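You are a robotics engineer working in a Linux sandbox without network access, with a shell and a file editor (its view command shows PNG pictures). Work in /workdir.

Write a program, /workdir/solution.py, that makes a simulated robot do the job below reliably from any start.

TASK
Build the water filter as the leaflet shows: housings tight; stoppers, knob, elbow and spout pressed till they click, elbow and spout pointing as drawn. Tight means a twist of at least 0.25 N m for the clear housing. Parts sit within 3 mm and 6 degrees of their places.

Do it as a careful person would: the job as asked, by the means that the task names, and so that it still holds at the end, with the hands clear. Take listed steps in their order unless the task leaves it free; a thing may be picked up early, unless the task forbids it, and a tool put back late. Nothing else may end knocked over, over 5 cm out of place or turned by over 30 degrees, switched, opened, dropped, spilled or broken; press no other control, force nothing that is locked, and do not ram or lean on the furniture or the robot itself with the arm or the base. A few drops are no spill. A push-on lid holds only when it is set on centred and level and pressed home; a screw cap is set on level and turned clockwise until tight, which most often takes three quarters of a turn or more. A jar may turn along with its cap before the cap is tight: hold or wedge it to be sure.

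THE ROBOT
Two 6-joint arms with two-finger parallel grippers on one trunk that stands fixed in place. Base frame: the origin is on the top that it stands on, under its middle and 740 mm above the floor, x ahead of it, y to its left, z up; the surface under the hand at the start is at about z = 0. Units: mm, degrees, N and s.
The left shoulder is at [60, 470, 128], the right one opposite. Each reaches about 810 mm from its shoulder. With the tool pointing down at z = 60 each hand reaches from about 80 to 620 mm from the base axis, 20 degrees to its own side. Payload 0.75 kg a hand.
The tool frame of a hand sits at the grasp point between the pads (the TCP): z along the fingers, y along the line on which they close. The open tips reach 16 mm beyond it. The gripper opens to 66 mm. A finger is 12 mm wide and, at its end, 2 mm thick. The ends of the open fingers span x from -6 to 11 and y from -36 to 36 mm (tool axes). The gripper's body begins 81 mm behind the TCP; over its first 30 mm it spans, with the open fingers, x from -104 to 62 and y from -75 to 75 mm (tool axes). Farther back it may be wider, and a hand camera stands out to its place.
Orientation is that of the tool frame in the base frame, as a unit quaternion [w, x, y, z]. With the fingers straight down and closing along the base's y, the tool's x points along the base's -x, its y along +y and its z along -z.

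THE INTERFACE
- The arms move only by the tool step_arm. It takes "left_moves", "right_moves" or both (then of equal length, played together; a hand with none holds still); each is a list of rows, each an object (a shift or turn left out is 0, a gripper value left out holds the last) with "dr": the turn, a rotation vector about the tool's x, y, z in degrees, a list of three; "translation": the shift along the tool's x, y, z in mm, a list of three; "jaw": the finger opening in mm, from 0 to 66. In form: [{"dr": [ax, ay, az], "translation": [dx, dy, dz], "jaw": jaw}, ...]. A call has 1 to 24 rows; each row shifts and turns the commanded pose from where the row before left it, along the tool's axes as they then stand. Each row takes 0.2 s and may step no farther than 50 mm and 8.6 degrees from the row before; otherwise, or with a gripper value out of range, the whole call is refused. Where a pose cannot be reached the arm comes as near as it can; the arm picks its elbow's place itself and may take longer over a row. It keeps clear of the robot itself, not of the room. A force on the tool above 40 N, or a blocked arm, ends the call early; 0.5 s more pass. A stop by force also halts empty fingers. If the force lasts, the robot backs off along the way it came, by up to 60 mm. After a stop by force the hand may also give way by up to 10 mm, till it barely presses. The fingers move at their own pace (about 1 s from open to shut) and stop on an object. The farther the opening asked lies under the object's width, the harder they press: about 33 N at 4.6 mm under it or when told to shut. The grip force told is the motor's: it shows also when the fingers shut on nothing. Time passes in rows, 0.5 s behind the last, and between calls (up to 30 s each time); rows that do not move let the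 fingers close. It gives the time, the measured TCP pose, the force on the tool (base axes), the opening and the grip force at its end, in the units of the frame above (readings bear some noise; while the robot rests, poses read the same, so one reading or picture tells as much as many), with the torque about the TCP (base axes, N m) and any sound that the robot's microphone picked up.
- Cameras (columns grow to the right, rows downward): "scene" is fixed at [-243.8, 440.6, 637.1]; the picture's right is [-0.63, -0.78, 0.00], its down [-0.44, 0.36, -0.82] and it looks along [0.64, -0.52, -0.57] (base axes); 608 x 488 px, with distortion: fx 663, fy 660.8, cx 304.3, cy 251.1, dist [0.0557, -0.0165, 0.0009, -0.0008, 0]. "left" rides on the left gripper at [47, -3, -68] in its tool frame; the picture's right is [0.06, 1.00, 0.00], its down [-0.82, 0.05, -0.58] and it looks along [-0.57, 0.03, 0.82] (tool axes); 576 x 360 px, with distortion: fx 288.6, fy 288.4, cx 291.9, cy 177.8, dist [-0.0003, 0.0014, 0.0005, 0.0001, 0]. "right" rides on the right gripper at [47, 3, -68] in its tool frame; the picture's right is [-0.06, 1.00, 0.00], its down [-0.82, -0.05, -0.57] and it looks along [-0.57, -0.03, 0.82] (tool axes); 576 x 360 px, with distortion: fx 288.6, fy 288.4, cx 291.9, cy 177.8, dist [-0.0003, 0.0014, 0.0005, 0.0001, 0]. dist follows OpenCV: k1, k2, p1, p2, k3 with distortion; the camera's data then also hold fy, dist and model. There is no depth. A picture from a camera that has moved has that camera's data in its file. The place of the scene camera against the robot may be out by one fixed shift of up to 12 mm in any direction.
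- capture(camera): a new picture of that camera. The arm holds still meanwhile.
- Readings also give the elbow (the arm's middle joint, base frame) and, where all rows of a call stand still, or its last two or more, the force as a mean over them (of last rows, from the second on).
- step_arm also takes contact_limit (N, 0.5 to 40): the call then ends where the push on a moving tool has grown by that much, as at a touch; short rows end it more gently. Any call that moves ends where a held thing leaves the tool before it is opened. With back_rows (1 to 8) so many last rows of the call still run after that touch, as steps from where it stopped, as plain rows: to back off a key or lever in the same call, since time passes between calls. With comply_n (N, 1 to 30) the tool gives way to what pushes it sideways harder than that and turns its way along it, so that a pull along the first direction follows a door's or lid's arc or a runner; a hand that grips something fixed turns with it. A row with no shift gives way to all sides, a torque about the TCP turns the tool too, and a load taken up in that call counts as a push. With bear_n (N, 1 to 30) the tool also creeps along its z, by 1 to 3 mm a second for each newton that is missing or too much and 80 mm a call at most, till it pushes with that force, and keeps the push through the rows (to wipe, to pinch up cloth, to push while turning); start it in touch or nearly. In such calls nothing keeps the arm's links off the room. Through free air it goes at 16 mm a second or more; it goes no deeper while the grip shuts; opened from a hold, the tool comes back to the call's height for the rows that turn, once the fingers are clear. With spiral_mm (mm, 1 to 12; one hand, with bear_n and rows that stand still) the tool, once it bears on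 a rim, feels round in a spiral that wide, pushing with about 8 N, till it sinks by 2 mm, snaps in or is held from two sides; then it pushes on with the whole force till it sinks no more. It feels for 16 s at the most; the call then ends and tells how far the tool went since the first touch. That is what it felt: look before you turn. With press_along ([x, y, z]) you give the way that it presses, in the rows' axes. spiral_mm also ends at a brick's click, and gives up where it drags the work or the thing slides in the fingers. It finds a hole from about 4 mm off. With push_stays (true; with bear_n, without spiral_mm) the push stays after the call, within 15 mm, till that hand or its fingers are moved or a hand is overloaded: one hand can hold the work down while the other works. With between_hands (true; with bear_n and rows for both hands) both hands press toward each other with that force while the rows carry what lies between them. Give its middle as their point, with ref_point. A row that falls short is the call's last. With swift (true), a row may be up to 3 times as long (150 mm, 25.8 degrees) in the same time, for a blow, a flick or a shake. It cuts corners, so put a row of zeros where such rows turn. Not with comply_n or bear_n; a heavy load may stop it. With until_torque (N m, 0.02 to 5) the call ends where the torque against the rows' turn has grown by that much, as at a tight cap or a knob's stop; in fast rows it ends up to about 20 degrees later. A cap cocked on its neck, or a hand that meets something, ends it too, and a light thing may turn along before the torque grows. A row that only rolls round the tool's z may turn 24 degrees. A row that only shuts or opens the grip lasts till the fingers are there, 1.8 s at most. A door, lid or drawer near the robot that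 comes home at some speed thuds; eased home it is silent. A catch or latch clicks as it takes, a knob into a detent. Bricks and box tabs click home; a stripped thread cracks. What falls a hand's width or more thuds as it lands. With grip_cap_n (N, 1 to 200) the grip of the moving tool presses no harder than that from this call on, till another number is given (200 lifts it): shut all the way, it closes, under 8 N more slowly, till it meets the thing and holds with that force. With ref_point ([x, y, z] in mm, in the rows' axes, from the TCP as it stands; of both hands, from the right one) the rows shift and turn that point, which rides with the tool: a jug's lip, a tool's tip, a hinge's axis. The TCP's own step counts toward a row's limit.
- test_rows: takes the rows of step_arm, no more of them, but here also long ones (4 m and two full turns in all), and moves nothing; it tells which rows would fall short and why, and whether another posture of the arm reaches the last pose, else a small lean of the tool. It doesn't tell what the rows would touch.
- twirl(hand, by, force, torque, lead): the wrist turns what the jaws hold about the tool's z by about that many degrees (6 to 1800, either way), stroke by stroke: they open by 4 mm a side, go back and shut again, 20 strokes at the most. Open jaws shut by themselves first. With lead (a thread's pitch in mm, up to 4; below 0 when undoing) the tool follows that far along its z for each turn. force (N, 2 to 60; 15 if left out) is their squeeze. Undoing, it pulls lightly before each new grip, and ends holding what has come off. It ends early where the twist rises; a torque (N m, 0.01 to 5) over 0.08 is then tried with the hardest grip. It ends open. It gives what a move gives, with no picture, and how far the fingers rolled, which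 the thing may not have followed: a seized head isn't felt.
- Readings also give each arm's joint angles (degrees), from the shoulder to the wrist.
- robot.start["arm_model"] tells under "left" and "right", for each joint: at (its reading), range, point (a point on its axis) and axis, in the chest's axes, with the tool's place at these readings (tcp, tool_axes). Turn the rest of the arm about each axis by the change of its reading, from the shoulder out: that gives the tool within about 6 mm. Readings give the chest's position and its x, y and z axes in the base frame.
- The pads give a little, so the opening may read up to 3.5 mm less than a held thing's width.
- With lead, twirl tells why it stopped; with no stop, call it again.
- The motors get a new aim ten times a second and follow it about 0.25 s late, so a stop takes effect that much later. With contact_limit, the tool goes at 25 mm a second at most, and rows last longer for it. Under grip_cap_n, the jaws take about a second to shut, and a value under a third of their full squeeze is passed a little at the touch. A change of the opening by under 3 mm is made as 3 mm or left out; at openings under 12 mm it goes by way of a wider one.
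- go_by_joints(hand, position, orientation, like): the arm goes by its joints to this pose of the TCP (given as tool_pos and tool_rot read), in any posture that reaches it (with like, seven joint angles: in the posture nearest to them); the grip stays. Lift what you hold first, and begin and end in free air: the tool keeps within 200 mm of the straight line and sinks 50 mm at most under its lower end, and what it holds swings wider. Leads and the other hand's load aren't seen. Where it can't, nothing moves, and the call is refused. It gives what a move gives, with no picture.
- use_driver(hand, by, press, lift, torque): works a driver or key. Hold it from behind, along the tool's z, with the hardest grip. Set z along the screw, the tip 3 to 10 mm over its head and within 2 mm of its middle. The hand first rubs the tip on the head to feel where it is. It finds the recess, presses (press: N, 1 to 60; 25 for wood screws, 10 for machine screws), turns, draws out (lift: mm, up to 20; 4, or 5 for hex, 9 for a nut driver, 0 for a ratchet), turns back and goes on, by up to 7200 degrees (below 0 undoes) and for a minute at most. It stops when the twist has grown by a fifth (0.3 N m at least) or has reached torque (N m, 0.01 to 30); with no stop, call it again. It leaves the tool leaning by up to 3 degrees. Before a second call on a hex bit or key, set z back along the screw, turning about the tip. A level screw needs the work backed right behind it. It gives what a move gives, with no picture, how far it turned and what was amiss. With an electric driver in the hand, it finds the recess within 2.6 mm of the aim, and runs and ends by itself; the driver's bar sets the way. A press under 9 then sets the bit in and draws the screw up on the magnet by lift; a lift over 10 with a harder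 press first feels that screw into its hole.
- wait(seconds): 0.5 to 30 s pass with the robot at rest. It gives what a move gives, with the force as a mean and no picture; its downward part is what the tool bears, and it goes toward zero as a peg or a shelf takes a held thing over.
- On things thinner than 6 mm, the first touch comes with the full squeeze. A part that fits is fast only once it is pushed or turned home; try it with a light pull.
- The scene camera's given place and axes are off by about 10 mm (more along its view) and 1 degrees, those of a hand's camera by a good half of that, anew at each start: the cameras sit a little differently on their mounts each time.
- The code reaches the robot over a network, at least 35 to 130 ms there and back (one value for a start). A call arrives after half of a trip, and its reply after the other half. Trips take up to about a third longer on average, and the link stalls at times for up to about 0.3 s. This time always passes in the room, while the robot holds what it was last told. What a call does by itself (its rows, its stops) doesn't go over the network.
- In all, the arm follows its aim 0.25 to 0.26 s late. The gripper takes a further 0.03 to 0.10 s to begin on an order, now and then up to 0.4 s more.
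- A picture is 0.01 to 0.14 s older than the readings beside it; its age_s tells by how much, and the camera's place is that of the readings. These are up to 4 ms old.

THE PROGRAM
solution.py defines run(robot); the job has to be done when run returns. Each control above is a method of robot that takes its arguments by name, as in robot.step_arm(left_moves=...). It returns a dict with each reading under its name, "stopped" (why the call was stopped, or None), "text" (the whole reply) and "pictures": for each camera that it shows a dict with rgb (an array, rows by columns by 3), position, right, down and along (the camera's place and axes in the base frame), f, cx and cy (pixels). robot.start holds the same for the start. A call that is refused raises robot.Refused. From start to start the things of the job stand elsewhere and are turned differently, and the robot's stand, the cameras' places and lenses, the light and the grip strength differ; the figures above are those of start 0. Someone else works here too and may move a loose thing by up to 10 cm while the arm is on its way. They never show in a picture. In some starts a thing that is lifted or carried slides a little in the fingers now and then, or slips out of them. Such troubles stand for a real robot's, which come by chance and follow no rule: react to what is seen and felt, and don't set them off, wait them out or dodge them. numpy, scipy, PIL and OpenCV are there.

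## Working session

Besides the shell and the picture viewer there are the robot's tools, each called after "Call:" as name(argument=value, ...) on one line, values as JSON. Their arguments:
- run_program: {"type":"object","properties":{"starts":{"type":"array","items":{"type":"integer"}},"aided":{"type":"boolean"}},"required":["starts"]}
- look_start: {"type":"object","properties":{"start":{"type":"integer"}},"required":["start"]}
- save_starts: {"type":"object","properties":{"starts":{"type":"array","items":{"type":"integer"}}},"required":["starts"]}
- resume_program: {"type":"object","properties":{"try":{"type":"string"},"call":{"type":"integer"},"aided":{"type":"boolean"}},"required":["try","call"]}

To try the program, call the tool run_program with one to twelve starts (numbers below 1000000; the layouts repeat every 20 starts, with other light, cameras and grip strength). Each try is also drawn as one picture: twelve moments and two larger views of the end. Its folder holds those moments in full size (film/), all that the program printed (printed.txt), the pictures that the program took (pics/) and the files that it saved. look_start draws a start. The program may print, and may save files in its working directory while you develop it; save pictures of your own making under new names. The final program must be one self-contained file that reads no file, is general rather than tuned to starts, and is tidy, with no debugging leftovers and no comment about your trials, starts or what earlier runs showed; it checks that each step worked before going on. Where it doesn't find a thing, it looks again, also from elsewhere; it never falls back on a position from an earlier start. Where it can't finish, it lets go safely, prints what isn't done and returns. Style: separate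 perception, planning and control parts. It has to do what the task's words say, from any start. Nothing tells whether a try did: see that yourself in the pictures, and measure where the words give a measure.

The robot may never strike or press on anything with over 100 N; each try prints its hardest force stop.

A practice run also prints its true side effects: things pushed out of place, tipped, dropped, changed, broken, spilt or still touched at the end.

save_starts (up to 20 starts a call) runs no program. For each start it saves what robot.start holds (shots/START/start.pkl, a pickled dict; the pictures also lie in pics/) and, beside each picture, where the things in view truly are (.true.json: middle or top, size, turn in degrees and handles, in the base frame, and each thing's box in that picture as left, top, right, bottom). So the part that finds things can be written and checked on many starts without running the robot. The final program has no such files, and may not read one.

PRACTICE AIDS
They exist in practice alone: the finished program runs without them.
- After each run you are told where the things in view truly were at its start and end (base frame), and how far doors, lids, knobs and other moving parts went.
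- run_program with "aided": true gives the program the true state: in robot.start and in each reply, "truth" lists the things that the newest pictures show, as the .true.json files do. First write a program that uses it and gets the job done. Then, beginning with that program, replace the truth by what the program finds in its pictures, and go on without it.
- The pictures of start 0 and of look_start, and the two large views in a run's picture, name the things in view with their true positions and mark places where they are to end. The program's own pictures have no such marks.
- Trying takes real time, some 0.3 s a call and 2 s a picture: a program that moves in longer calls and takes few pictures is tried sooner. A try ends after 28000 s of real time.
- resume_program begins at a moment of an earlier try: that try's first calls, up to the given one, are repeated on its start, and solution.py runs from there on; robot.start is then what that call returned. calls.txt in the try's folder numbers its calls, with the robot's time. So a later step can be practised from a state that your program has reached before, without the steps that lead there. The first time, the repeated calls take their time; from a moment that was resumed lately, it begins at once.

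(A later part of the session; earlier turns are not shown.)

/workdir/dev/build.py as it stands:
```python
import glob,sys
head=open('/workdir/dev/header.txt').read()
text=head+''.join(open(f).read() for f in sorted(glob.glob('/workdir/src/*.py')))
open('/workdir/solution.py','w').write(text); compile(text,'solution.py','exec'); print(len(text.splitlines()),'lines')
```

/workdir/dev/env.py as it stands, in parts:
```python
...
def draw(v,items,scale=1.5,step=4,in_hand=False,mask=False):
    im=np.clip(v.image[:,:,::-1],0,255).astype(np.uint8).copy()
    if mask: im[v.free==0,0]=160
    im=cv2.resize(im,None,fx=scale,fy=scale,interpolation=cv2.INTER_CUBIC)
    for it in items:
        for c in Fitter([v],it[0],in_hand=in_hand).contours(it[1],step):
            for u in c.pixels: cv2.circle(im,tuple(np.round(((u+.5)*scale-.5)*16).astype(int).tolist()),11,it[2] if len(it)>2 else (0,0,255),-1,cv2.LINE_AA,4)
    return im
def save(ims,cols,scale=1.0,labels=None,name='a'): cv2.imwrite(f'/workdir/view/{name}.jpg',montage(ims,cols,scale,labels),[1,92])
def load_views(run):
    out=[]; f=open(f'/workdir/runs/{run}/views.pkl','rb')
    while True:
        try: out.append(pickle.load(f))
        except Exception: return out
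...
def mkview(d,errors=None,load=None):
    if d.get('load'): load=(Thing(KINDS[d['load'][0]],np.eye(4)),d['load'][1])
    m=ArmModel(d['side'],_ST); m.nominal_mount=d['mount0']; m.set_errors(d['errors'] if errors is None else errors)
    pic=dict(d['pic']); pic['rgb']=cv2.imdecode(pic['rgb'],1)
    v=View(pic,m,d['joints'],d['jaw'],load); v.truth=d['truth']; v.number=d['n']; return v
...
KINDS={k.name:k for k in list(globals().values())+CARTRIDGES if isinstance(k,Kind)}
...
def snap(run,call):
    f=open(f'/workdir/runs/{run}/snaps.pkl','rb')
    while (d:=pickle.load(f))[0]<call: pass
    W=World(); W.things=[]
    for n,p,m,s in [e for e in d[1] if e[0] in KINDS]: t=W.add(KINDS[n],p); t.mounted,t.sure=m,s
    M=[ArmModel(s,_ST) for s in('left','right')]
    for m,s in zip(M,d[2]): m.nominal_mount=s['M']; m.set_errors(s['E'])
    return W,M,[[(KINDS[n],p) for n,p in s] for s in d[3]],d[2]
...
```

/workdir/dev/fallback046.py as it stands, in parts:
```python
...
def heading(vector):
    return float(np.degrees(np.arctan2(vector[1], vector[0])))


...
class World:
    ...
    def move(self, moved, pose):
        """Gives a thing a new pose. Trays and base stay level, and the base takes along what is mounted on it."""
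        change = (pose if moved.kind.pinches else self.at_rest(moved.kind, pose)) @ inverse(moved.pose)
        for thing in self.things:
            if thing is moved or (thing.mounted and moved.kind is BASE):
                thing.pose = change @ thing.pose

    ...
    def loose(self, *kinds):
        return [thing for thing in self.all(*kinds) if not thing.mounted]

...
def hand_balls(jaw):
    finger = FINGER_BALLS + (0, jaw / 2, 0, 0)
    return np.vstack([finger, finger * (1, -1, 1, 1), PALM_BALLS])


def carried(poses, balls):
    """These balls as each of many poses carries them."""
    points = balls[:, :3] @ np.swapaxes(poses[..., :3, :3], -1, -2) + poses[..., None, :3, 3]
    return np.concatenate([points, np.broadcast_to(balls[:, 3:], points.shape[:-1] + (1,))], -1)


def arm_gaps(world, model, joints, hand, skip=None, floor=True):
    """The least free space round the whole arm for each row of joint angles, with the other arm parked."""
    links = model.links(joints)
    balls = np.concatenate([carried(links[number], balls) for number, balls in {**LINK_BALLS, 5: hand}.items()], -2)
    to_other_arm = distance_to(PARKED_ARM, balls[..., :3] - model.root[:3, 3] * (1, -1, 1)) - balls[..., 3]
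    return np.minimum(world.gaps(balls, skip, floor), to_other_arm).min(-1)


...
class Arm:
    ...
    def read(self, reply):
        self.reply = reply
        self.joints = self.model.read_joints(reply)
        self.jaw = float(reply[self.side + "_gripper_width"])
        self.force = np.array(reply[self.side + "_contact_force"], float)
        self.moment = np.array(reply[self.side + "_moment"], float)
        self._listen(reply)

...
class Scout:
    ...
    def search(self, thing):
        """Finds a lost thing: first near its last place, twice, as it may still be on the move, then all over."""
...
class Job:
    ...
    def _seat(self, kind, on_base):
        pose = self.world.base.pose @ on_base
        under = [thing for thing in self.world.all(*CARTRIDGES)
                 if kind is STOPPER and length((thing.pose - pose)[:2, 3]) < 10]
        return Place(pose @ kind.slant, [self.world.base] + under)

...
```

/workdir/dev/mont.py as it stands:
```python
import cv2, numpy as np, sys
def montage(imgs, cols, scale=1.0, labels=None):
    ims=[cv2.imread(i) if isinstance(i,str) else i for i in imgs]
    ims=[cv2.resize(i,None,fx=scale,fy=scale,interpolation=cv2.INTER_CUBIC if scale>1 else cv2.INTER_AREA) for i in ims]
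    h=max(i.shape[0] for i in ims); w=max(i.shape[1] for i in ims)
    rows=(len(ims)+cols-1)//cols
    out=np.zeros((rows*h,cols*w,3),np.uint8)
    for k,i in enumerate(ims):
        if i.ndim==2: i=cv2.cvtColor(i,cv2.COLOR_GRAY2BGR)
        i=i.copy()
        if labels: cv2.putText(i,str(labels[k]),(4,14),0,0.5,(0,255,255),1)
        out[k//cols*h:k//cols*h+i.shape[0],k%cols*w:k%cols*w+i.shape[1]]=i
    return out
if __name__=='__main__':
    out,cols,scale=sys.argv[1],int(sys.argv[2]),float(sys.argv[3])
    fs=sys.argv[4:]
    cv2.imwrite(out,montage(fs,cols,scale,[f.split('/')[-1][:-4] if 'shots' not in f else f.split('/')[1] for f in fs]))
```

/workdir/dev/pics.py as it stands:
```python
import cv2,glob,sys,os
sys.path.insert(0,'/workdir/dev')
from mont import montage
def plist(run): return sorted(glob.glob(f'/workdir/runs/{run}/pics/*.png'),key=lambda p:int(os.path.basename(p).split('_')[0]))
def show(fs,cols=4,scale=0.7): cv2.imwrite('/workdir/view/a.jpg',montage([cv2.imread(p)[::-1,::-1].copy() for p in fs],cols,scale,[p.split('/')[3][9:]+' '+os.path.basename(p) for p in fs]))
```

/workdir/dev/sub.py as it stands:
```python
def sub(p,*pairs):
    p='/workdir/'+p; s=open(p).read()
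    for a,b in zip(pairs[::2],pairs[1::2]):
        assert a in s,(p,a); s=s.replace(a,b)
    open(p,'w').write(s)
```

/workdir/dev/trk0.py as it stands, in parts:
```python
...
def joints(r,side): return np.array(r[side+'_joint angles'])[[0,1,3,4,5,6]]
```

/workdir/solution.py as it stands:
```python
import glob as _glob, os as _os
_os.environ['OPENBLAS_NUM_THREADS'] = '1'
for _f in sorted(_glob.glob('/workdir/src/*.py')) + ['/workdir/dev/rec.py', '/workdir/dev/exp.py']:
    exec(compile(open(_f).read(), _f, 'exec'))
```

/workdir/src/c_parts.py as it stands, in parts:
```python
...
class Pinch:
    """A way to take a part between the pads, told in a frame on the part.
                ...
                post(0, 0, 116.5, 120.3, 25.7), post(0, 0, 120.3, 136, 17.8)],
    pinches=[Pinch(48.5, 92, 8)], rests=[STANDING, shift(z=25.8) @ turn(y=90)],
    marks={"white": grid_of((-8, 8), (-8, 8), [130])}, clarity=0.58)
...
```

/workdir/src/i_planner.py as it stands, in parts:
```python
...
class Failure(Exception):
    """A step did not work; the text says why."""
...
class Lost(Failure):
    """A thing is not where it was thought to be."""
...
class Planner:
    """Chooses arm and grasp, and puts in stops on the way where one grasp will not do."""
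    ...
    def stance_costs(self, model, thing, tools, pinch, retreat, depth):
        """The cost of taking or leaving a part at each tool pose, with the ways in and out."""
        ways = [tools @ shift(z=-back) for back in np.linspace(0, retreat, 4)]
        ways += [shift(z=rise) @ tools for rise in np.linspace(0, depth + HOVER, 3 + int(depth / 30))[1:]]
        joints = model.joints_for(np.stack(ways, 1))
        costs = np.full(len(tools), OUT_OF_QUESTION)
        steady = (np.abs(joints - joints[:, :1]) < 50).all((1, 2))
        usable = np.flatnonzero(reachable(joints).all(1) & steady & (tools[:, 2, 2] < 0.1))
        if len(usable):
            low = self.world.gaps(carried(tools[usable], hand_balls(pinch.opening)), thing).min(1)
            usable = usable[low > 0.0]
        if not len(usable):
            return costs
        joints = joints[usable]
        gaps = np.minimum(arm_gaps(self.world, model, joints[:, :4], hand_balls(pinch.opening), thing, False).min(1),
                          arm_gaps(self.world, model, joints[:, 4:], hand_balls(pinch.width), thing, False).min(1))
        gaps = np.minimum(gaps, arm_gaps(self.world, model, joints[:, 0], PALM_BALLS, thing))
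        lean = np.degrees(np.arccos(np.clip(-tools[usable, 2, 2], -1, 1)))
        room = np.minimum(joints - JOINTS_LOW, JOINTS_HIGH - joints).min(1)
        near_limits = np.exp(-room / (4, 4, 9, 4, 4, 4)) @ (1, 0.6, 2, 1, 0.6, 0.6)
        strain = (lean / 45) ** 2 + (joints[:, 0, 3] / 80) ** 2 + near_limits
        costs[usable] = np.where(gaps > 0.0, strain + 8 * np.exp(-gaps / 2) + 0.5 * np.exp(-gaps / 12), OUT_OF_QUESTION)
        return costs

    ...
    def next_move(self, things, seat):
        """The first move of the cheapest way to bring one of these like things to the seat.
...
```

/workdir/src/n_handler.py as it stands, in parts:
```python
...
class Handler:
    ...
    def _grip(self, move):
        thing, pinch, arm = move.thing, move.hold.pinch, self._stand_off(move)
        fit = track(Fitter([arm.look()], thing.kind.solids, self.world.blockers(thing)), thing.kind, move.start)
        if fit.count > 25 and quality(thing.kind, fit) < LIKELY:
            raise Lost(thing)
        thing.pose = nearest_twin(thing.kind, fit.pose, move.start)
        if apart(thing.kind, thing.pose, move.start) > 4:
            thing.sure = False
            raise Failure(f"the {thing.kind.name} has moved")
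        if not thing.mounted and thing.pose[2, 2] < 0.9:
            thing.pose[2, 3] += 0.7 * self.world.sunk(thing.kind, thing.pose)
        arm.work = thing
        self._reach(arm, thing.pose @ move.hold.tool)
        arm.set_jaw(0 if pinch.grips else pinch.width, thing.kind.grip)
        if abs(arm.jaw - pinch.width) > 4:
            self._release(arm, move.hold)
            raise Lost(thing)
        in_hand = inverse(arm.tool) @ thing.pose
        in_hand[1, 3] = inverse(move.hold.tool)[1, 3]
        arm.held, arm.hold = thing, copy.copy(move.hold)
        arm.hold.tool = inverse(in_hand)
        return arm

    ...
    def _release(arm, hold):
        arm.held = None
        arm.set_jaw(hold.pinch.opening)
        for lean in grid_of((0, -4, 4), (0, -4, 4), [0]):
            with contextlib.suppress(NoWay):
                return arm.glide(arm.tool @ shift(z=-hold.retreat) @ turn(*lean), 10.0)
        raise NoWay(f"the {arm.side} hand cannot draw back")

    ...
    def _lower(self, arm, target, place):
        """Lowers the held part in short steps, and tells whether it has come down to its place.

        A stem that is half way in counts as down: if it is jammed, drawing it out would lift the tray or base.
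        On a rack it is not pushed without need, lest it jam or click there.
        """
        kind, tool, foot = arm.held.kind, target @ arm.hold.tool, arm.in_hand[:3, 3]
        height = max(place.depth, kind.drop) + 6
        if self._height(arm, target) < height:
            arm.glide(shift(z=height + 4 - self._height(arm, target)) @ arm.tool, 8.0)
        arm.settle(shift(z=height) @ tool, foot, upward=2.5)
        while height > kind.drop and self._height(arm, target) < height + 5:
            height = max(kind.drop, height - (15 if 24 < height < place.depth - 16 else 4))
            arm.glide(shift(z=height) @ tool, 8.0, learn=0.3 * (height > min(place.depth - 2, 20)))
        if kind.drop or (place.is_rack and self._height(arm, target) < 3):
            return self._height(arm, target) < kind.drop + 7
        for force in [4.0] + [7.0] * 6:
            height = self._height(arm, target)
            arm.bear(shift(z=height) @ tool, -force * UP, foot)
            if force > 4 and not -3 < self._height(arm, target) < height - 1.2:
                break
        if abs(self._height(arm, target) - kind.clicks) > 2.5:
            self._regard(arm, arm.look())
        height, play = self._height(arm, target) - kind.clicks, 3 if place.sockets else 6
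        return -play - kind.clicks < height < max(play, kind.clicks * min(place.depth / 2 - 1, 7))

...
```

```bash
cd /workdir && for d in runs/0{3[2-9],4[0-7]}_start*; do [ -f $d/log.txt ] && python3 - $d <<'E'
import sys,re
L=open(sys.argv[1]+'/log.txt').read().splitlines()
for i,l in enumerate(L):
    if 'MOVE spout' in l and ' t' in l and int(re.search(r' t(\d+)',l).group(1))<10:
        ih=next((m for m in L[i:i+12] if 'inhand' in m),''); lo=next((m for m in L[i:i+30] if 'lower' in m),'')
        if ih and lo:
            z=float(re.findall(r'\[([^\]]*)\]',ih)[1].split()[2]); h=float(re.findall(r'\[([^\]]*)\]',lo)[1].split()[2])
            print(f"{sys.argv[1][5:8]}_{sys.argv[1][14:]}:{z:.0f}/{h:.0f}",end='  ')
E
done; echo; grep -n "def fit_nearest" -A14 src/e_vision.py; grep -n "class Fitter" -A75 src/e_vision.py | head -120
```

```text
032_22:1/2  032_24:-9/2  032_32:-1/2  032_34:0/20  032_35:-0/2  032_38:-1/2  033_25:0/2  033_26:-0/2  033_31:-1/-0  033_33:-0/1  033_36:-4/-0  035_25:0/2  035_26:-1/0  036_20:0/0  036_20:1/0  036_21:-0/1  036_23:-1/1  036_23:-1/44  036_23:-1/2  036_23:-3/2  036_28:1/1  036_29:-1/1  036_37:-0/2  037_23:-1/1  037_25:-5/-2  037_31:-4/2  037_33:0/2  038_60:-0/0  038_60:-4/-0  038_61:-1/2  038_65:-1/1  038_69:-0/2  038_71:1/2  038_73:-1/2  038_76:-1/1  039_20:0/19  039_22:0/1  039_28:1/1  039_30:0/9  039_31:0/1  039_34:1/2  039_34:1/2  039_37:-1/1  039_39:-1/1  040_80:-1/18  040_80:-0/2  040_84:-0/2  040_87:-1/1  040_88:0/2  040_90:-0/2  040_94:-0/2  040_97:-1/1  040_99:-0/2  041_80:-1/18  042_121:-1/2  042_122:0/2  042_123:-2/0  042_125:-0/2  042_126:-4/-1  042_129:-1/2  042_132:-1/2  043_121:-1/2  043_126:0/1  043_129:-1/2  043_80:-0/1  043_88:0/11  043_88:-6/9  043_90:0/0  043_94:-0/3  044_133:-0/2  044_135:-0/1  044_136:-0/2  044_140:-1/-4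  044_140:0/2  044_148:0/-4  044_148:0/2  044_150:-0/2  044_154:-0/-3  044_154:-2/4  047_171:1/2  047_172:-0/2  047_177:-10/-5  047_177:-1/3  047_178:-0/1  047_179:-1/2  047_179:-1/2  047_180:-1/-4  047_180:0/3  047_186:-7/3  047_189:-1/2  
204:    def fit_nearest(self, guess, covariances):
205-        """The fit under the first covariance, unless a later and wider one bears out clearly more edges."""
206-        best = self.fit(guess, covariances[0], 1)
207-        for covariance in covariances[1:]:
208-            if best.score < 0.8:
209-                fit = self.fit(guess, covariance)
210-                if fit.score > best.score + 0.1 and fit.score * fit.count > best.score * best.count + 12:
211-                    best = fit
212-        return best
213-
214-    def _starts(self, guess, covariance, tries):
215-        """Promising moves away from the guess, by a random search that narrows down."""
216-        contours = self.contours(guess, 7.0) if tries else []
217-        if not contours:
218-            return []
158:class Fitter:
159-    """Finds the pose of one shape in some views. Blockers are things that may hide it."""
160-
161-    def __init__(self, views, solids, blockers=(), in_hand=False):
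162-        self.views, self.solids, self.blockers, self.in_hand = views, solids, blockers, in_hand
163-
164-    def contours(self, pose, pixel_step):
165-        found = []
166-        for view in self.views:
167-            in_camera = inverse(view.pose) @ pose
168-            eye = inverse(in_camera)[:3, 3]
169-            distance = max(60.0, min(solid.distance(eye) for solid in self.solids))
170-            points, tangents = outline_of(self.solids, eye, distance * pixel_step / view.focal[0])
171-            seen = self._visible(view, apply(pose, points)) if len(points) else []
172-            if np.sum(seen) >= 6:
173-                found.append(Contour(view, points[seen], tangents[seen], in_camera))
174-        return found
175-
176-    def _visible(self, view, points):
177-        local = apply(inverse(view.pose), points)
178-        pixels = view.project(local)
179-        seen = sample(view.past_fingers if self.in_hand else view.free, pixels) > 0.99
180-        if self.in_hand:
181-            between = np.abs(apply(inverse(view.tool), points)[:, 1]) < view.jaw / 2 - 0.5
182-            seen |= between & (sample(view.inside, pixels) > 0.99)
183-        seen &= local[:, 2] > 15
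184-        seen[seen] = ~behind(self.blockers, view.pose[:3, 3], points[seen])
185-        return seen
186-
187-    def colour_share(self, colour, points):
188-        """The share of these points that show this colour, where they are in sight."""
189-        shown = [value for view in self.views
190-                 for value in sample(view.colours[colour], view.pixels(points))[self._visible(view, points)]]
191-        return (sum(shown) + 0.1) / (len(shown) + 0.1)
192-
193-    def fit(self, guess, covariance, tries=3):
194-        """The best fit near a guess; the covariance is that of the guess, in its own frame."""
195-        starts = [(np.zeros(6), 3.0)] + self._starts(guess, covariance, tries)
196-        fits = [self.refine(guess @ from_vector(move), guess, covariance, reach) for move, reach in starts]
197-
198-        def merit(fit):
199-            move = to_vector(inverse(guess) @ fit.pose)
200-            return fit.score * fit.count / (fit.count + 10) - 0.004 * move @ np.linalg.solve(covariance, move)
201-
202-        return max(fits, key=merit)
203-
204-    def fit_nearest(self, guess, covariances):
205-        """The fit under the first covariance, unless a later and wider one bears out clearly more edges."""
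206-        best = self.fit(guess, covariances[0], 1)
207-        for covariance in covariances[1:]:
208-            if best.score < 0.8:
209-                fit = self.fit(guess, covariance)
210-                if fit.score > best.score + 0.1 and fit.score * fit.count > best.score * best.count + 12:
211-                    best = fit
212-        return best
213-
214-    def _starts(self, guess, covariance, tries):
215-        """Promising moves away from the guess, by a random search that narrows down."""
216-        contours = self.contours(guess, 7.0) if tries else []
217-        if not contours:
218-            return []
219-        motion = np.vstack([contour.motion.reshape(-1, 6) for contour in contours])
220-        metric = 2 * motion.T @ motion / len(motion)
221-        doubt = np.sqrt(np.trace(metric @ covariance))
222-        random, root = np.random.default_rng(0), np.linalg.cholesky(covariance)
223-        moves = random.normal(size=(int(np.clip(100 * doubt, 300, 5000)), 6)) @ root.T
224-        moves[0] = 0
225-        blurs = [4.0, 4.0, 2.0, 2.0] if doubt > 12 else [2.0, 2.0, 1.2]
226-        for level, blur in enumerate(blurs):
227-            if level:
228-                nudges = random.normal(size=(len(moves), 120, 6)) @ root.T * 0.45 ** level
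229-                nudges[:, 0] = 0
230-                moves = (moves[:, None] + nudges).reshape(-1, 6)
231-            merit = sum(contour.match(moves, blur, self.in_hand) for contour in contours)
232-            moves = distinct_best(moves, merit, metric, 1.5 * blur, 3 * tries)
233-        return [(move, min(3 + 0.2 * doubt, 10)) for move in moves[:tries]]
```

```bash
cd /workdir && python3 - <<'E'
exec(open('/workdir/dev/sub.py').read())
sub('src/n_handler.py', "return -play - kind.clicks < height", "return -play - 6 * kind.clicks < height")
E
python3 dev/build.py; python3 - <<'E'
import ast,re,collections
s=open('/workdir/solution.py').read(); t=ast.parse(s)
names=collections.Counter(re.findall(r'[A-Za-z_]\w*',s))
for n in ast.walk(t):
    if isinstance(n,(ast.FunctionDef,ast.ClassDef)) and names[n.name]<2: print('unused def',n.name)
    if isinstance(n,ast.Name) and isinstance(n.ctx,ast.Store) and names[n.id]<2: print('unused name',n.id)
    if isinstance(n,ast.Attribute) and isinstance(n.ctx,ast.Store) and names[n.attr]<2: print('unused attr',n.attr)
    if isinstance(n,ast.FunctionDef):
        used={m.id for m in ast.walk(n) if isinstance(m,ast.Name) and isinstance(m.ctx,ast.Load)}
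        for a in n.args.args:
            if a.arg not in used and a.arg!='self': print('unused arg',n.name,a.arg)
        for m in ast.walk(n):
            if isinstance(m,ast.Name) and isinstance(m.ctx,ast.Store) and m.id not in used and m.id!='_': print('unused local',n.name,m.id)
print([l for l in s.splitlines() if re.search(r'print\(|open\(|truth|trial|\bstart \d',l)])
E
awk 'length>120' solution.py; rm -rf runs/047_*/pics runs/047_*/film; awk -F'[][]' '$2>=755 && $2<=945' runs/047_start179/log.txt | grep -v "bear\|socket\|find" | cut -c1-170
```

```text
2619 lines
unused arg outline eye
['            print(f"The {thing.kind.name} has clicked, but does not point as drawn.")', '        print(f"Stopped: {reason}. Not mounted: {left}.")']
[756]   track v92 q1.13 n186 [0.6 0.3 0.4] [-4.1  1.7  0.6]
[761]   grip jaw 37.4 33.3 off [ 0.  -0.2  0.3] TRUE [ 398. -342.   12.] y-92.0 t90
[763] FAILURE Lost('the elbow is not where it was') ['_bring', 'put', 'travel', 'follow', 'drive', 'send']
[763] SEARCH elbow [ 339.2 -383.8   18. ] y21 t1 TRUE [ 422. -395.   12.] y-22.0 t90
[777] EXAMINE True elbow [ 427.  -392.3   13. ] y-23 t90 TRUE [ 422. -395.   12.] y-22.0 t90
[777] MOVE elbow [ 427.  -392.3   13. ] y-23 t90 right w15 lean20 cost33.4 -> [99.9  8.9  9. ] d0.0,0.0 1192s
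[780]   track v99 q1.04 n200 [-0.4  0.4  0.8] [-1.1 -3.9  1.5]
[786]   grip jaw 13.5 33.0 off [-0.  -0.1  0.5] TRUE [ 422. -395.   13.] y-23.0 t90
[792]   inhand v100 q1.23 n128 [-0.3  0.6  0.1] [ 0.3  0.1 -0.1]
[797]   lower ok [ 0.6 -0.5 -0.8] f [ 0.2  2.8 11.2]
[801]   track v101 q1.05 n204 [ 0.7 -0.5  0.9] [3.5 2.7 0. ]
[801]   put elbow [120.7   9.5   9. ] y120 t91 sure TRUE [120.  11.   8.] y119.0 t90
[801] MOVE elbow [120.7   9.5   9. ] y120 t91 right w35 lean60 cost24.5 -> [ 358.  -411.9    5. ] d0.0,16.0 1241s
[806]   track v102 q0.95 n216 [ 0.2  0.2 -0.4] [-0.1  0.  -1. ]
[811]   grip jaw 33.8 32.4 off [-0.1  0.1 -0.1] TRUE [120.  10.   8.] y118.0 t90
[816]   inhand v103 q0.85 n227 [ 0.3  0.2 -0. ] [ 0.2 -0.5  0.1]
[828]   lower ok [0.9 0.1 2.3] f [1.1 1.1 3.4]
[832]   track v104 q0.30 n215 [-0.1  1.3 -0.3] [-0.2  0.2  0.8]
[832]   put elbow [ 350.7 -416.9   23.2] y31 t0 UNSURE TRUE [ 290. -356.   15.] y-58.0 t97
[841] EXAMINE False elbow [ 350.7 -416.9   23.2] y31 t0 TRUE [ 290. -356.   15.] y-58.0 t97
[841] FAILURE Lost('the elbow is not where it was') []
[841] SEARCH elbow [ 350.7 -416.9   23.2] y31 t0 TRUE [ 290. -356.   15.] y-58.0 t97
[853] EXAMINE True elbow [ 294.6 -354.9   14.4] y-59 t96 TRUE [ 290. -356.   15.] y-58.0 t97
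[859] EXAMINE True right tray [ 376.5 -480.2    6.5] y-169 t0 
[859] MOVE elbow [ 294.6 -354.9   14.4] y-59 t96 right w15 lean-20 cost20.1 -> [118.9 -10.1   9. ] d4.0,0.0 1340s
[862]   track v117 q0.99 n229 [ 0.1 -1.3  0.2] [-0.1  0.2  1.4]
[867]   grip jaw 13.5 33.2 off [-0.5  0.1  0.4] TRUE [ 290. -356.   16.] y-56.0 t97
[872]   inhand v118 q1.26 n123 [ 0.4 -0.3  1.4] [-1.3 -2.2  0.3]
[882]   lower ok [ 0.4 -0.5 -0.1] f [-2.2 -8.3  7.7]
[886]   track v119 q0.92 n233 [ 0.4 -0.1 -0.2] [-0.1  0.3  1.7]
[886]   put elbow [119.8   9.9   8.8] y-28 t90 sure TRUE [120.  10.   8.] y-29.0 t90
[886] MOVE elbow [119.8   9.9   8.8] y-28 t90 left w35 lean-40 cost11.4 -> [402.1  -9.2  32.5] d0.0,12.0 1391s
[892]   track v120 q1.30 n177 [1.4 0.4 1.1] [-1.4 -3.9  0.3]
[898]   grip jaw 33.8 32.3 off [-1.  -0.   0.1] TRUE [120.  10.   8.] y-29.0 t90
[904]   inhand v121 q1.12 n186 [ 0.   0.  -0.2] [ 0.5  0.1 -0.3]
[917]   lower ok [-0.3  0.8  2.1] f [ 0.7 -1.6  4.7]
[922] << heard: snap
[926]   track v122 q1.01 n172 [-1.3  2.3  0.6] [-0.2  0.5  1.5]
[926]   put elbow [410.8  -6.4  50.5] y-165 t0 UNSURE TRUE [407.  -7.  52.] y-163.0 t0
[936] EXAMINE True elbow [407.4  -2.9  51.1] y-162 t0 TRUE [407.  -7.  52.] y-163.0 t0
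[936] MOVE spout [ 398.4 -519.7   78.7] y-81 t2 right w9 lean10 cost6.4 -> [173.  -70.2  34.3] d20.0,16.0 1463s
[941]   track v126 q1.21 n363 [ 1.1 -9.6  5.8] [-6.5 -0.1  2. ]
[941] FAILURE Failure('the spout has moved') ['_bring', 'take', '_grip']
```

```bash
cd /workdir && awk -F'[][]' '$2>=735 && $2<=777' runs/047_start179/log.txt | cut -c1-190; cat > /tmp/t9.py <<'E'
exec(open('/workdir/dev/env.py').read())
D=load_views('047_start179')
for n in range(84,100):
    print(n,D[n]['call'],D[n]['tag'],[(u['name'],u['centre'],u['yaw'],u['tilt']) for u in D[n]['truth'] or [] if 'tray' in u['name'] or 'elbow' in u['name']],[(p[:3,3],round(heading(p[:3,0]))) for k,p in D[n]['world'] if k=='right tray'])
ims=[]
for n in (86,88,89,91,92,93,94,95):
    v=mkview(D[n]); ims.append(draw(v,[(KINDS[k].solids,p) for k,p in D[n]['world'] if k in('right tray','elbow')],1.0)[::-1,::-1].copy())
save(ims,3,0.9)
E
python3 /tmp/t9.py
```

```text
[738]   track v85 q1.10 n132 [-0.5 -0.4  1. ] [ 0.6  0.3 -0. ]
[738]   put knob [338.  -26.8  47. ] y-45 t1 sure TRUE [336. -28.  46.] y168.0 t0
[746]   find v88 r30 elbow ['1.00  [ 403.4 -338.8   13. ] y-93 t90']
[746] EXAMINE True elbow [ 403.4 -338.8   13. ] y-93 t90 TRUE [ 398. -341.   12.] y-93.0 t90
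[753]   find v91 r30 right tray ['1.13  [ 353.3 -448.9    6.9] y-179 t0']
[753] EXAMINE True right tray [ 353.3 -448.9    6.5] y-179 t0 
[753] MOVE elbow [ 403.4 -338.8   13. ] y-93 t90 right w35 lean-50 cost28.4 -> [ 347.6 -379.     5. ] d4.0,16.0 1121s
[756]   track v92 q1.13 n186 [0.6 0.3 0.4] [-4.1  1.7  0.6]
[761]   grip jaw 37.4 33.3 off [ 0.  -0.2  0.3] TRUE [ 398. -342.   12.] y-92.0 t90
[763] FAILURE Lost('the elbow is not where it was') ['_bring', 'put', 'travel', 'follow', 'drive', 'send']
[763] SEARCH elbow [ 339.2 -383.8   18. ] y21 t1 TRUE [ 422. -395.   12.] y-22.0 t90
[771]   find v95 r110 right tray ['1.20  [ 376.3 -479.7    6.8] y-169 t0']
[771]   find v95 r110 spout ['1.18  [ 398.4 -519.7   78.7] y-81 t2']
[771]   find v95 r200.0 elbow ['0.87  [ 426.6 -392.6   13. ] y-24 t90']
[777]   find v98 r30 elbow ['0.83  [ 427.  -392.3   13. ] y-23 t90']
[777] EXAMINE True elbow [ 427.  -392.3   13. ] y-23 t90 TRUE [ 422. -395.   12.] y-22.0 t90
[777] MOVE elbow [ 427.  -392.3   13. ] y-23 t90 right w15 lean20 cost33.4 -> [99.9  8.9  9. ] d0.0,0.0 1192s
84 718 _aim [('inlet elbow', [398.0, -341.0, 12.0], -93.0, 90)] [(array([ 354.48, -450.12,   -1.82]), 0)]
85 738 _look_back [('inlet elbow', [398.0, -341.0, 12.0], -93.0, 90)] [(array([ 354.48, -450.12,   -1.82]), 0)]
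86 742 look_at [('inlet elbow', [398.0, -341.0, 12.0], -93.0, 90)] [(array([ 354.48, -450.12,   -1.82]), 0)]
87 744 look_at [('inlet elbow', [398.0, -341.0, 12.0], -93.0, 90)] [(array([ 354.48, -450.12,   -1.82]), 0)]
88 746 look_at [('inlet elbow', [398.0, -341.0, 12.0], -93.0, 90)] [(array([ 354.48, -450.12,   -1.82]), 0)]
89 749 look_at [('inlet elbow', [398.0, -341.0, 12.0], -93.0, 90)] [(array([ 354.48, -450.12,   -1.82]), 0)]
90 751 look_at [('inlet elbow', [398.0, -341.0, 12.0], -93.0, 90)] [(array([ 354.48, -450.12,   -1.82]), 0)]
91 753 look_at [('inlet elbow', [398.0, -341.0, 12.0], -93.0, 90)] [(array([ 354.48, -450.12,   -1.82]), 0)]
92 756 _grip [('inlet elbow', [398.0, -341.0, 12.0], -93.0, 90)] [(array([ 353.3 , -448.93,    0.  ]), 1)]
93 767 look_at [('inlet elbow', [422.0, -395.0, 12.0], -22.0, 90)] [(array([ 353.3 , -448.93,    0.  ]), 1)]
94 769 look_at [('inlet elbow', [422.0, -395.0, 12.0], -22.0, 90)] [(array([ 353.3 , -448.93,    0.  ]), 1)]
95 771 look_at [('inlet elbow', [422.0, -395.0, 12.0], -22.0, 90)] [(array([ 353.3 , -448.93,    0.  ]), 1)]
96 773 look_at [('inlet elbow', [422.0, -395.0, 12.0], -22.0, 90)] [(array([ 376.3, -479.7,   -0. ]), 11)]
97 775 look_at [('inlet elbow', [422.0, -395.0, 12.0], -22.0, 90)] [(array([ 376.3, -479.7,   -0. ]), 11)]
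98 777 look_at [('inlet elbow', [422.0, -395.0, 12.0], -22.0, 90)] [(array([ 376.3, -479.7,   -0. ]), 11)]
99 780 _grip [('inlet elbow', [422.0, -395.0, 12.0], -22.0, 90)] [(array([ 376.3, -479.7,   -0. ]), 11)]
```

View /workdir/view/a.jpg

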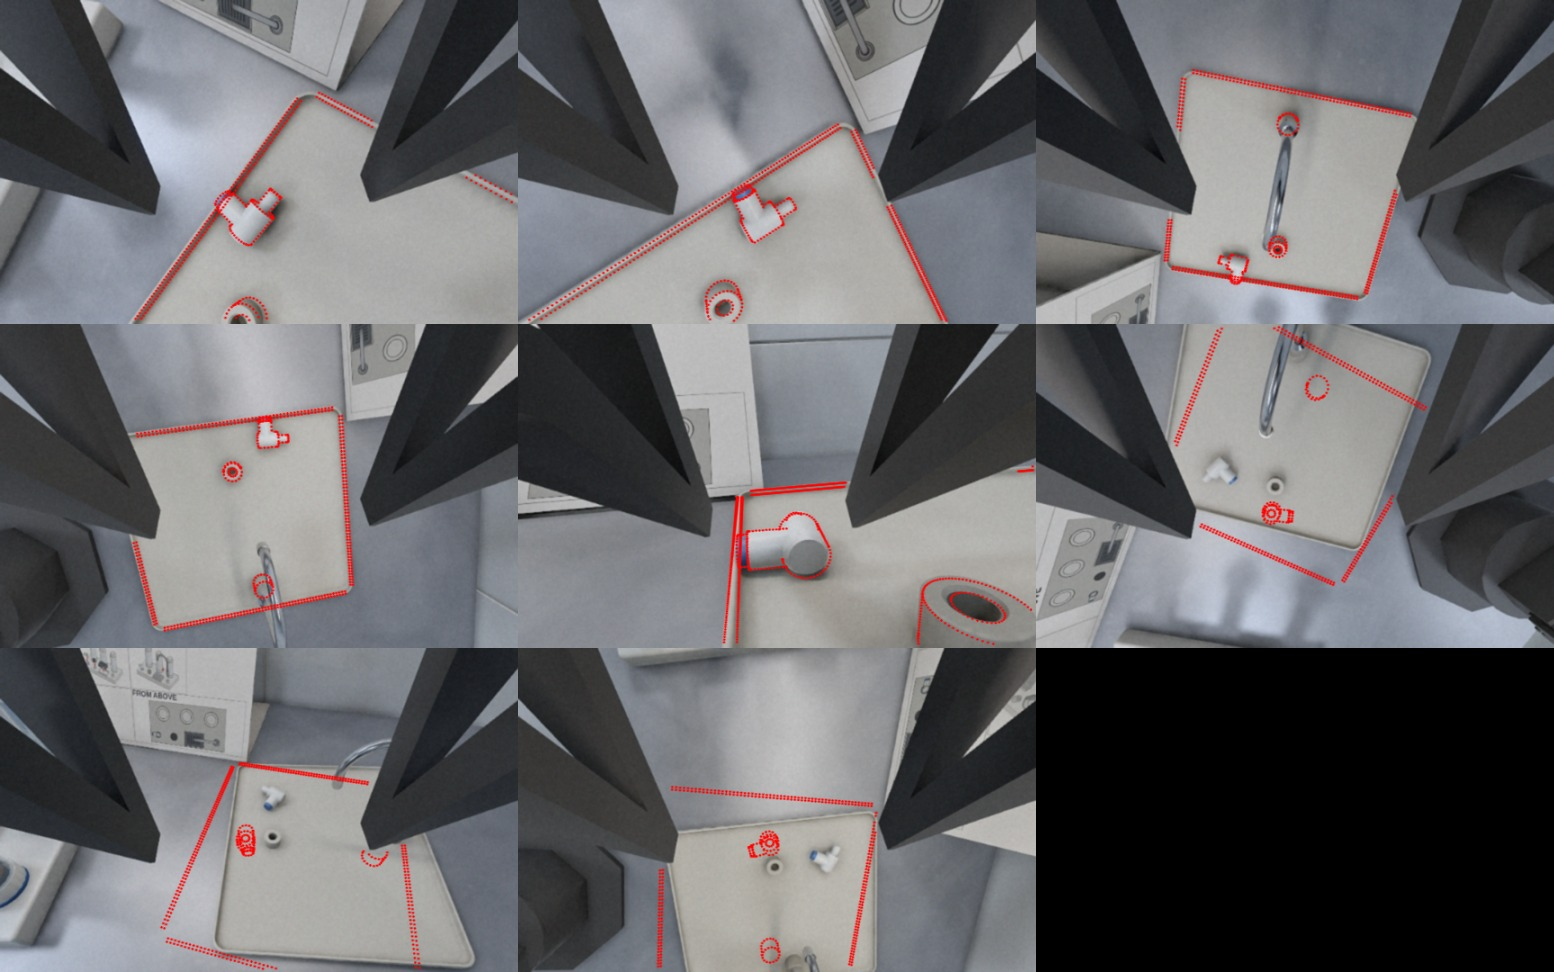

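```bash
cd /workdir && python3 - <<'E'
import glob,re,collections,numpy as np
S=collections.defaultdict(list)
for f in sorted(glob.glob('runs/0[34]*_start*/log.txt')):
    if int(f[5:8])<36: continue
    key=None
    for l in open(f):
        m=re.search(r'(MOVE|STANCE \w+) ([a-z ]+) \[.* w(\S+) lean',l)
        if m: key=(m.group(2).split()[-1],float(m.group(3)))
        if 'grip jaw' in l and key: S[key].append((round(float(l.split()[3])-key[1],1),f[5:8]+'_'+f.split('/')[1][9:]))
for k,v in sorted(S.items()): v.sort(); print(k,len(v),'med',v[len(v)//2][0],'low',[a for a,_ in v[:3]],'high',v[-4:])
E
```

```text
('cartridge', 33.0) 122 med -0.1 low [-1.2, -1.2, -1.1] high [(0.2, '047_189'), (0.3, '042_129'), (0.3, '044_150'), (0.3, '047_171')]
('catcher', 46.0) 47 med -1.2 low [-1.4, -1.3, -1.3] high [(-1.1, '047_186'), (-1.0, '038_73'), (-1.0, '042_126'), (-0.9, '038_70')]
('elbow', 0.0) 8 med 0.0 low [0.0, 0.0, 0.0] high [(0.0, '039_31'), (0.0, '039_34'), (0.0, '039_37'), (0.0, '039_39')]
('elbow', 15.0) 7 med -1.4 low [-1.6, -1.5, -1.5] high [(-1.4, '037_33'), (-1.4, '038_73'), (-1.4, '044_133'), (-1.3, '039_34')]
('elbow', 18.0) 52 med -1.5 low [-18.0, -1.6, -1.6] high [(-1.3, '039_20'), (-1.2, '044_136'), (15.7, '036_21'), (15.8, '036_20')]
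('elbow', 35.0) 106 med -1.3 low [-35.0, -35.0, -18.6] high [(-1.0, '047_180'), (1.5, '039_39'), (2.0, '040_99'), (2.4, '047_179')]
('elbow', 36.0) 13 med -0.1 low [-0.4, -0.4, -0.2] high [(-0.1, '044_135'), (-0.1, '044_150'), (0.0, '040_90'), (0.0, '042_123')]
('housing', 48.5) 123 med 1.4 low [1.1, 1.1, 1.1] high [(1.9, '047_178'), (1.9, '047_186'), (1.9, '047_189'), (2.1, '040_87')]
('knob', 29.5) 43 med -0.7 low [-1.1, -1.1, -1.0] high [(-0.5, '044_133'), (-0.5, '047_171'), (-0.4, '038_73'), (-0.2, '042_131')]
('ring', 52.0) 123 med -1.2 low [-1.7, -1.7, -1.6] high [(-0.8, '042_129'), (-0.8, '047_171'), (-0.7, '042_125'), (-0.7, '042_131')]
('spout', 9.0) 120 med -0.7 low [-0.9, -0.9, -0.8] high [(-0.6, '047_186'), (-0.6, '047_189'), (-0.5, '037_25'), (3.0, '036_23')]
('spout', 12.0) 23 med 0.2 low [-2.1, -1.5, -1.1] high [(0.5, '040_80'), (0.5, '040_88'), (1.0, '042_126'), (1.4, '042_129')]
('spout', 14.0) 3 med -0.4 low [-0.4, -0.4, -0.3] high [(-0.4, '043_90'), (-0.4, '043_94'), (-0.3, '043_80')]
('stopper', 0.0) 1 med 0.0 low [0.0] high [(0.0, '047_189')]
('stopper', 23.5) 126 med -1.1 low [-1.3, -1.3, -1.3] high [(-0.9, '044_150'), (-0.9, '045_138'), (-0.9, '047_186'), (-0.8, '042_129')]
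```

```bash
cd /workdir && python3 - <<'E'
exec(open('/workdir/dev/sub.py').read())
sub('src/c_parts.py', "Pinch(48.5, 92, 8)", "Pinch(50.5, 92, 8, play=5.0)")
sub('src/n_handler.py', """        if abs(arm.jaw - pinch.width) > 4:
            self._release(arm, move.hold)
            raise Lost(thing)
""", """        if not -4 < arm.jaw - pinch.width < 1:
            thing.sure = False
            self._release(arm, move.hold)
            raise Failure(f"the fingers have missed the {thing.kind.name} or caught something with it")
""")
sub('src/i_planner.py', """        gaps = np.minimum(arm_gaps(self.world, model, joints[:, :4], hand_balls(pinch.opening), thing, False).min(1),
                          arm_gaps(self.world, model, joints[:, 4:], hand_balls(pinch.width), thing, False).min(1))
        gaps = np.minimum(gaps, arm_gaps(self.world, model, joints[:, 0], PALM_BALLS, thing))
""", """        gaps = np.min([arm_gaps(self.world, model, joints[:, :4], opened, thing, False).min(1),
                       arm_gaps(self.world, model, joints[:, 4:], shut, thing, False).min(1),
                       arm_gaps(self.world, model, joints[:, 0], PALM_BALLS, thing)], axis=0)
""", "3 + int(depth / 30))[1:]]", "3 + int(depth / 30))]",
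"""        if len(usable):
            low = self.world.gaps(carried(tools[usable], hand_balls(pinch.opening)), thing).min(1)
            usable = usable[low > 0.0]
""", """        opened, shut = hand_balls(pinch.opening), hand_balls(pinch.width)
        if len(usable):
            usable = usable[self.world.gaps(carried(tools[usable], opened), thing).min(1) > 0.0]
""")
E
cat > dev/replan.py <<'E'
exec(open('/workdir/dev/env.py').read())
import re
for run in sys.argv[1:]:
    L=[l for l in open(f'/workdir/runs/{run}/log.txt') if 'MOVE' in l]
    for l in L:
        call=int(l[1:l.index(']')]); old=float(re.search(r'cost(\S+)',l).group(1))
        W,M,steps,_=snap(run,call); kind,on=[s for s in steps if s][0][0]
        J=Job.__new__(Job); J.world=W; seat=J._seat(kind,on)
        try: m=Planner(W,M).next_move(W.loose(kind),seat); new=m.cost; d=f'{m.side} w{m.hold.pinch.width} lean{m.hold.lean} -> {m.end[:3,3]}'
        except NoWay: new=999; d=''
        if abs(new-old)>0.7: print(run,call,kind.name,old,re.search(r'(left|right) w\S+ lean\S+',l).group(0),'=>',round(new,1),d,flush=True)
    print(run,'done',flush=True)
E
(python3 dev/replan.py 047_start179 047_start171 047_start172 047_start177 047_start178 047_start180 047_start186 047_start189 042_start121 042_start122 > /tmp/r1.txt 2>&1 &) ; python3 dev/replan.py 044_start148 044_start150 044_start154 044_start135 044_start136 044_start133 042_start123 040_start84 042_start125 040_start87 > /tmp/r2.txt 2>&1; sleep 60; cat /tmp/r1.txt /tmp/r2.txt
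```

```text
047_start179 230 stopper 9.9 right w23.5 lean-20 => 11.9 right w23.5 lean-20 -> [400.88 -88.75 131.3 ]
047_start179 258 stopper 10.6 left w23.5 lean-30 => 11.5 left w23.5 lean-30 -> [ 307.92 -114.61  131.3 ]
047_start179 366 stopper 9.7 right w23.5 lean-20 => 11.9 left w23.5 lean-30 -> [ 216.92 -139.68  131.3 ]
047_start179 398 stopper 10.7 left w23.5 lean-30 => 11.9 left w23.5 lean-30 -> [ 216.92 -139.68  131.3 ]
047_start179 674 drip catcher 8.7 right w46 lean-10 => 10.2 right w46 lean-10 -> [258.56 -47.07  35.  ]
047_start179 753 elbow 28.4 right w35 lean-50 => 33.5 right w15 lean20 -> [99.86  8.88  9.  ]
047_start179 859 elbow 20.1 right w15 lean-20 => 11.4 left w35 lean-40 -> [402.09  -9.18  32.5 ]
Traceback (most recent call last):
  File "/workdir/dev/replan.py", line 7, in <module>
    W,M,steps,_=snap(run,call); kind,on=[s for s in steps if s][0][0]
                ~~~~^^^^^^^^^^
  File "<string>", line 56, in snap
EOFError: Ran out of input
044_start148 241 stopper 10.5 right w23.5 lean-30 => 9.6 left w23.5 lean-30 -> [287.2  -97.77 131.3 ]
044_start148 305 stopper 8.3 left w23.5 lean-10 => 9.0 left w23.5 lean-10 -> [279.21  -2.6  131.3 ]
044_start148 583 drip catcher 8.9 right w46 lean-10 => 10.3 right w46 lean-10 -> [363.55 -61.95  35.  ]
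044_start148 655 elbow 18.5 right w35 lean-50 => 8.7 right w18 lean-20 -> [ 375.72 -209.5    32.5 ]
044_start148 683 elbow 7.9 right w18 lean-20 => 8.7 right w18 lean-20 -> [ 375.72 -209.5    32.5 ]
Traceback (most recent call last):
  File "/workdir/dev/replan.py", line 7, in <module>
    W,M,steps,_=snap(run,call); kind,on=[s for s in steps if s][0][0]
                ~~~~^^^^^^^^^^
  File "<string>", line 56, in snap
EOFError: Ran out of input
```

```bash
cd /workdir && python3 - <<'E'
exec(open('/workdir/dev/sub.py').read())
sub('src/i_planner.py', "3 + int(depth / 30))]", "3 + int(depth / 30))[1:]]",
"""        if len(usable):
            usable = usable[self.world.gaps(carried(tools[usable], opened), thing).min(1) > 0.0]
""", """        for hand in (opened, shut):
            if len(usable):
                usable = usable[self.world.gaps(carried(tools[usable], hand), thing).min(1) > 0.0]
""")
E
cat > dev/replan.py <<'E'
exec(open('/workdir/dev/env.py').read())
import re
for run in sys.argv[1:]:
    L=[l for l in open(f'/workdir/runs/{run}/log.txt') if 'MOVE' in l]
    f=open(f'/workdir/runs/{run}/snaps.pkl','rb'); calls=[]
    while True:
        try: calls.append(pickle.load(f)[0])
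        except EOFError: break
    for l in L:
        call=int(l[1:l.index(']')]); old=float(re.search(r'cost(\S+)',l).group(1)); c=max(k for k in calls if k<=call)
        W,M,steps,_=snap(run,c); kind,on=[s for s in steps if s][0][0]
        J=Job.__new__(Job); J.world=W; seat=J._seat(kind,on)
        try: m=Planner(W,M).next_move(W.loose(kind),seat); new=m.cost; d=f'{m.side} w{m.hold.pinch.width} lean{m.hold.lean} -> {m.end[:3,3]}'
        except NoWay: new=999; d=''
        if abs(new-old)>0.7: print(run,c,call,kind.name,old,re.search(r'(left|right) w\S+ lean\S+',l).group(0),'=>',round(new,1),d,flush=True)
print('done')
E
python3 dev/replan.py 047_start179 047_start171 047_start172 047_start177 047_start178 047_start180 047_start186 047_start189 042_start121 042_start122 > /tmp/r1.txt 2>&1 & python3 dev/replan.py 044_start148 044_start150 044_start154 044_start135 044_start136 044_start133 042_start123 040_start84 042_start125 040_start87 > /tmp/r2.txt 2>&1; wait; cat /tmp/r1.txt /tmp/r2.txt
```

```text
Still running in the background as job /tmp/bash_jobs.1000/a373a6895f7c (pid 7131).
```

```bash
cat /tmp/r1.txt /tmp/r2.txt | cut -c1-150
```

```text
047_start179 738 753 elbow 28.4 right w35 lean-50 => 38.5 right w36 lean-20 -> [99.86  8.88  9.  ]
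done
040_start87 587 595 drip catcher 9.8 right w46 lean0 => 8.8 right w46 lean-10 -> [233.83 -65.27  35.  ]
040_start87 656 673 elbow 30.9 right w35 lean-50 => 29.4 right w35 lean-50 -> [ 341.79 -329.09    5.11]
done
```

```bash
cd /workdir && python3 dev/build.py; awk 'length>120' solution.py
```

```text
2621 lines
```

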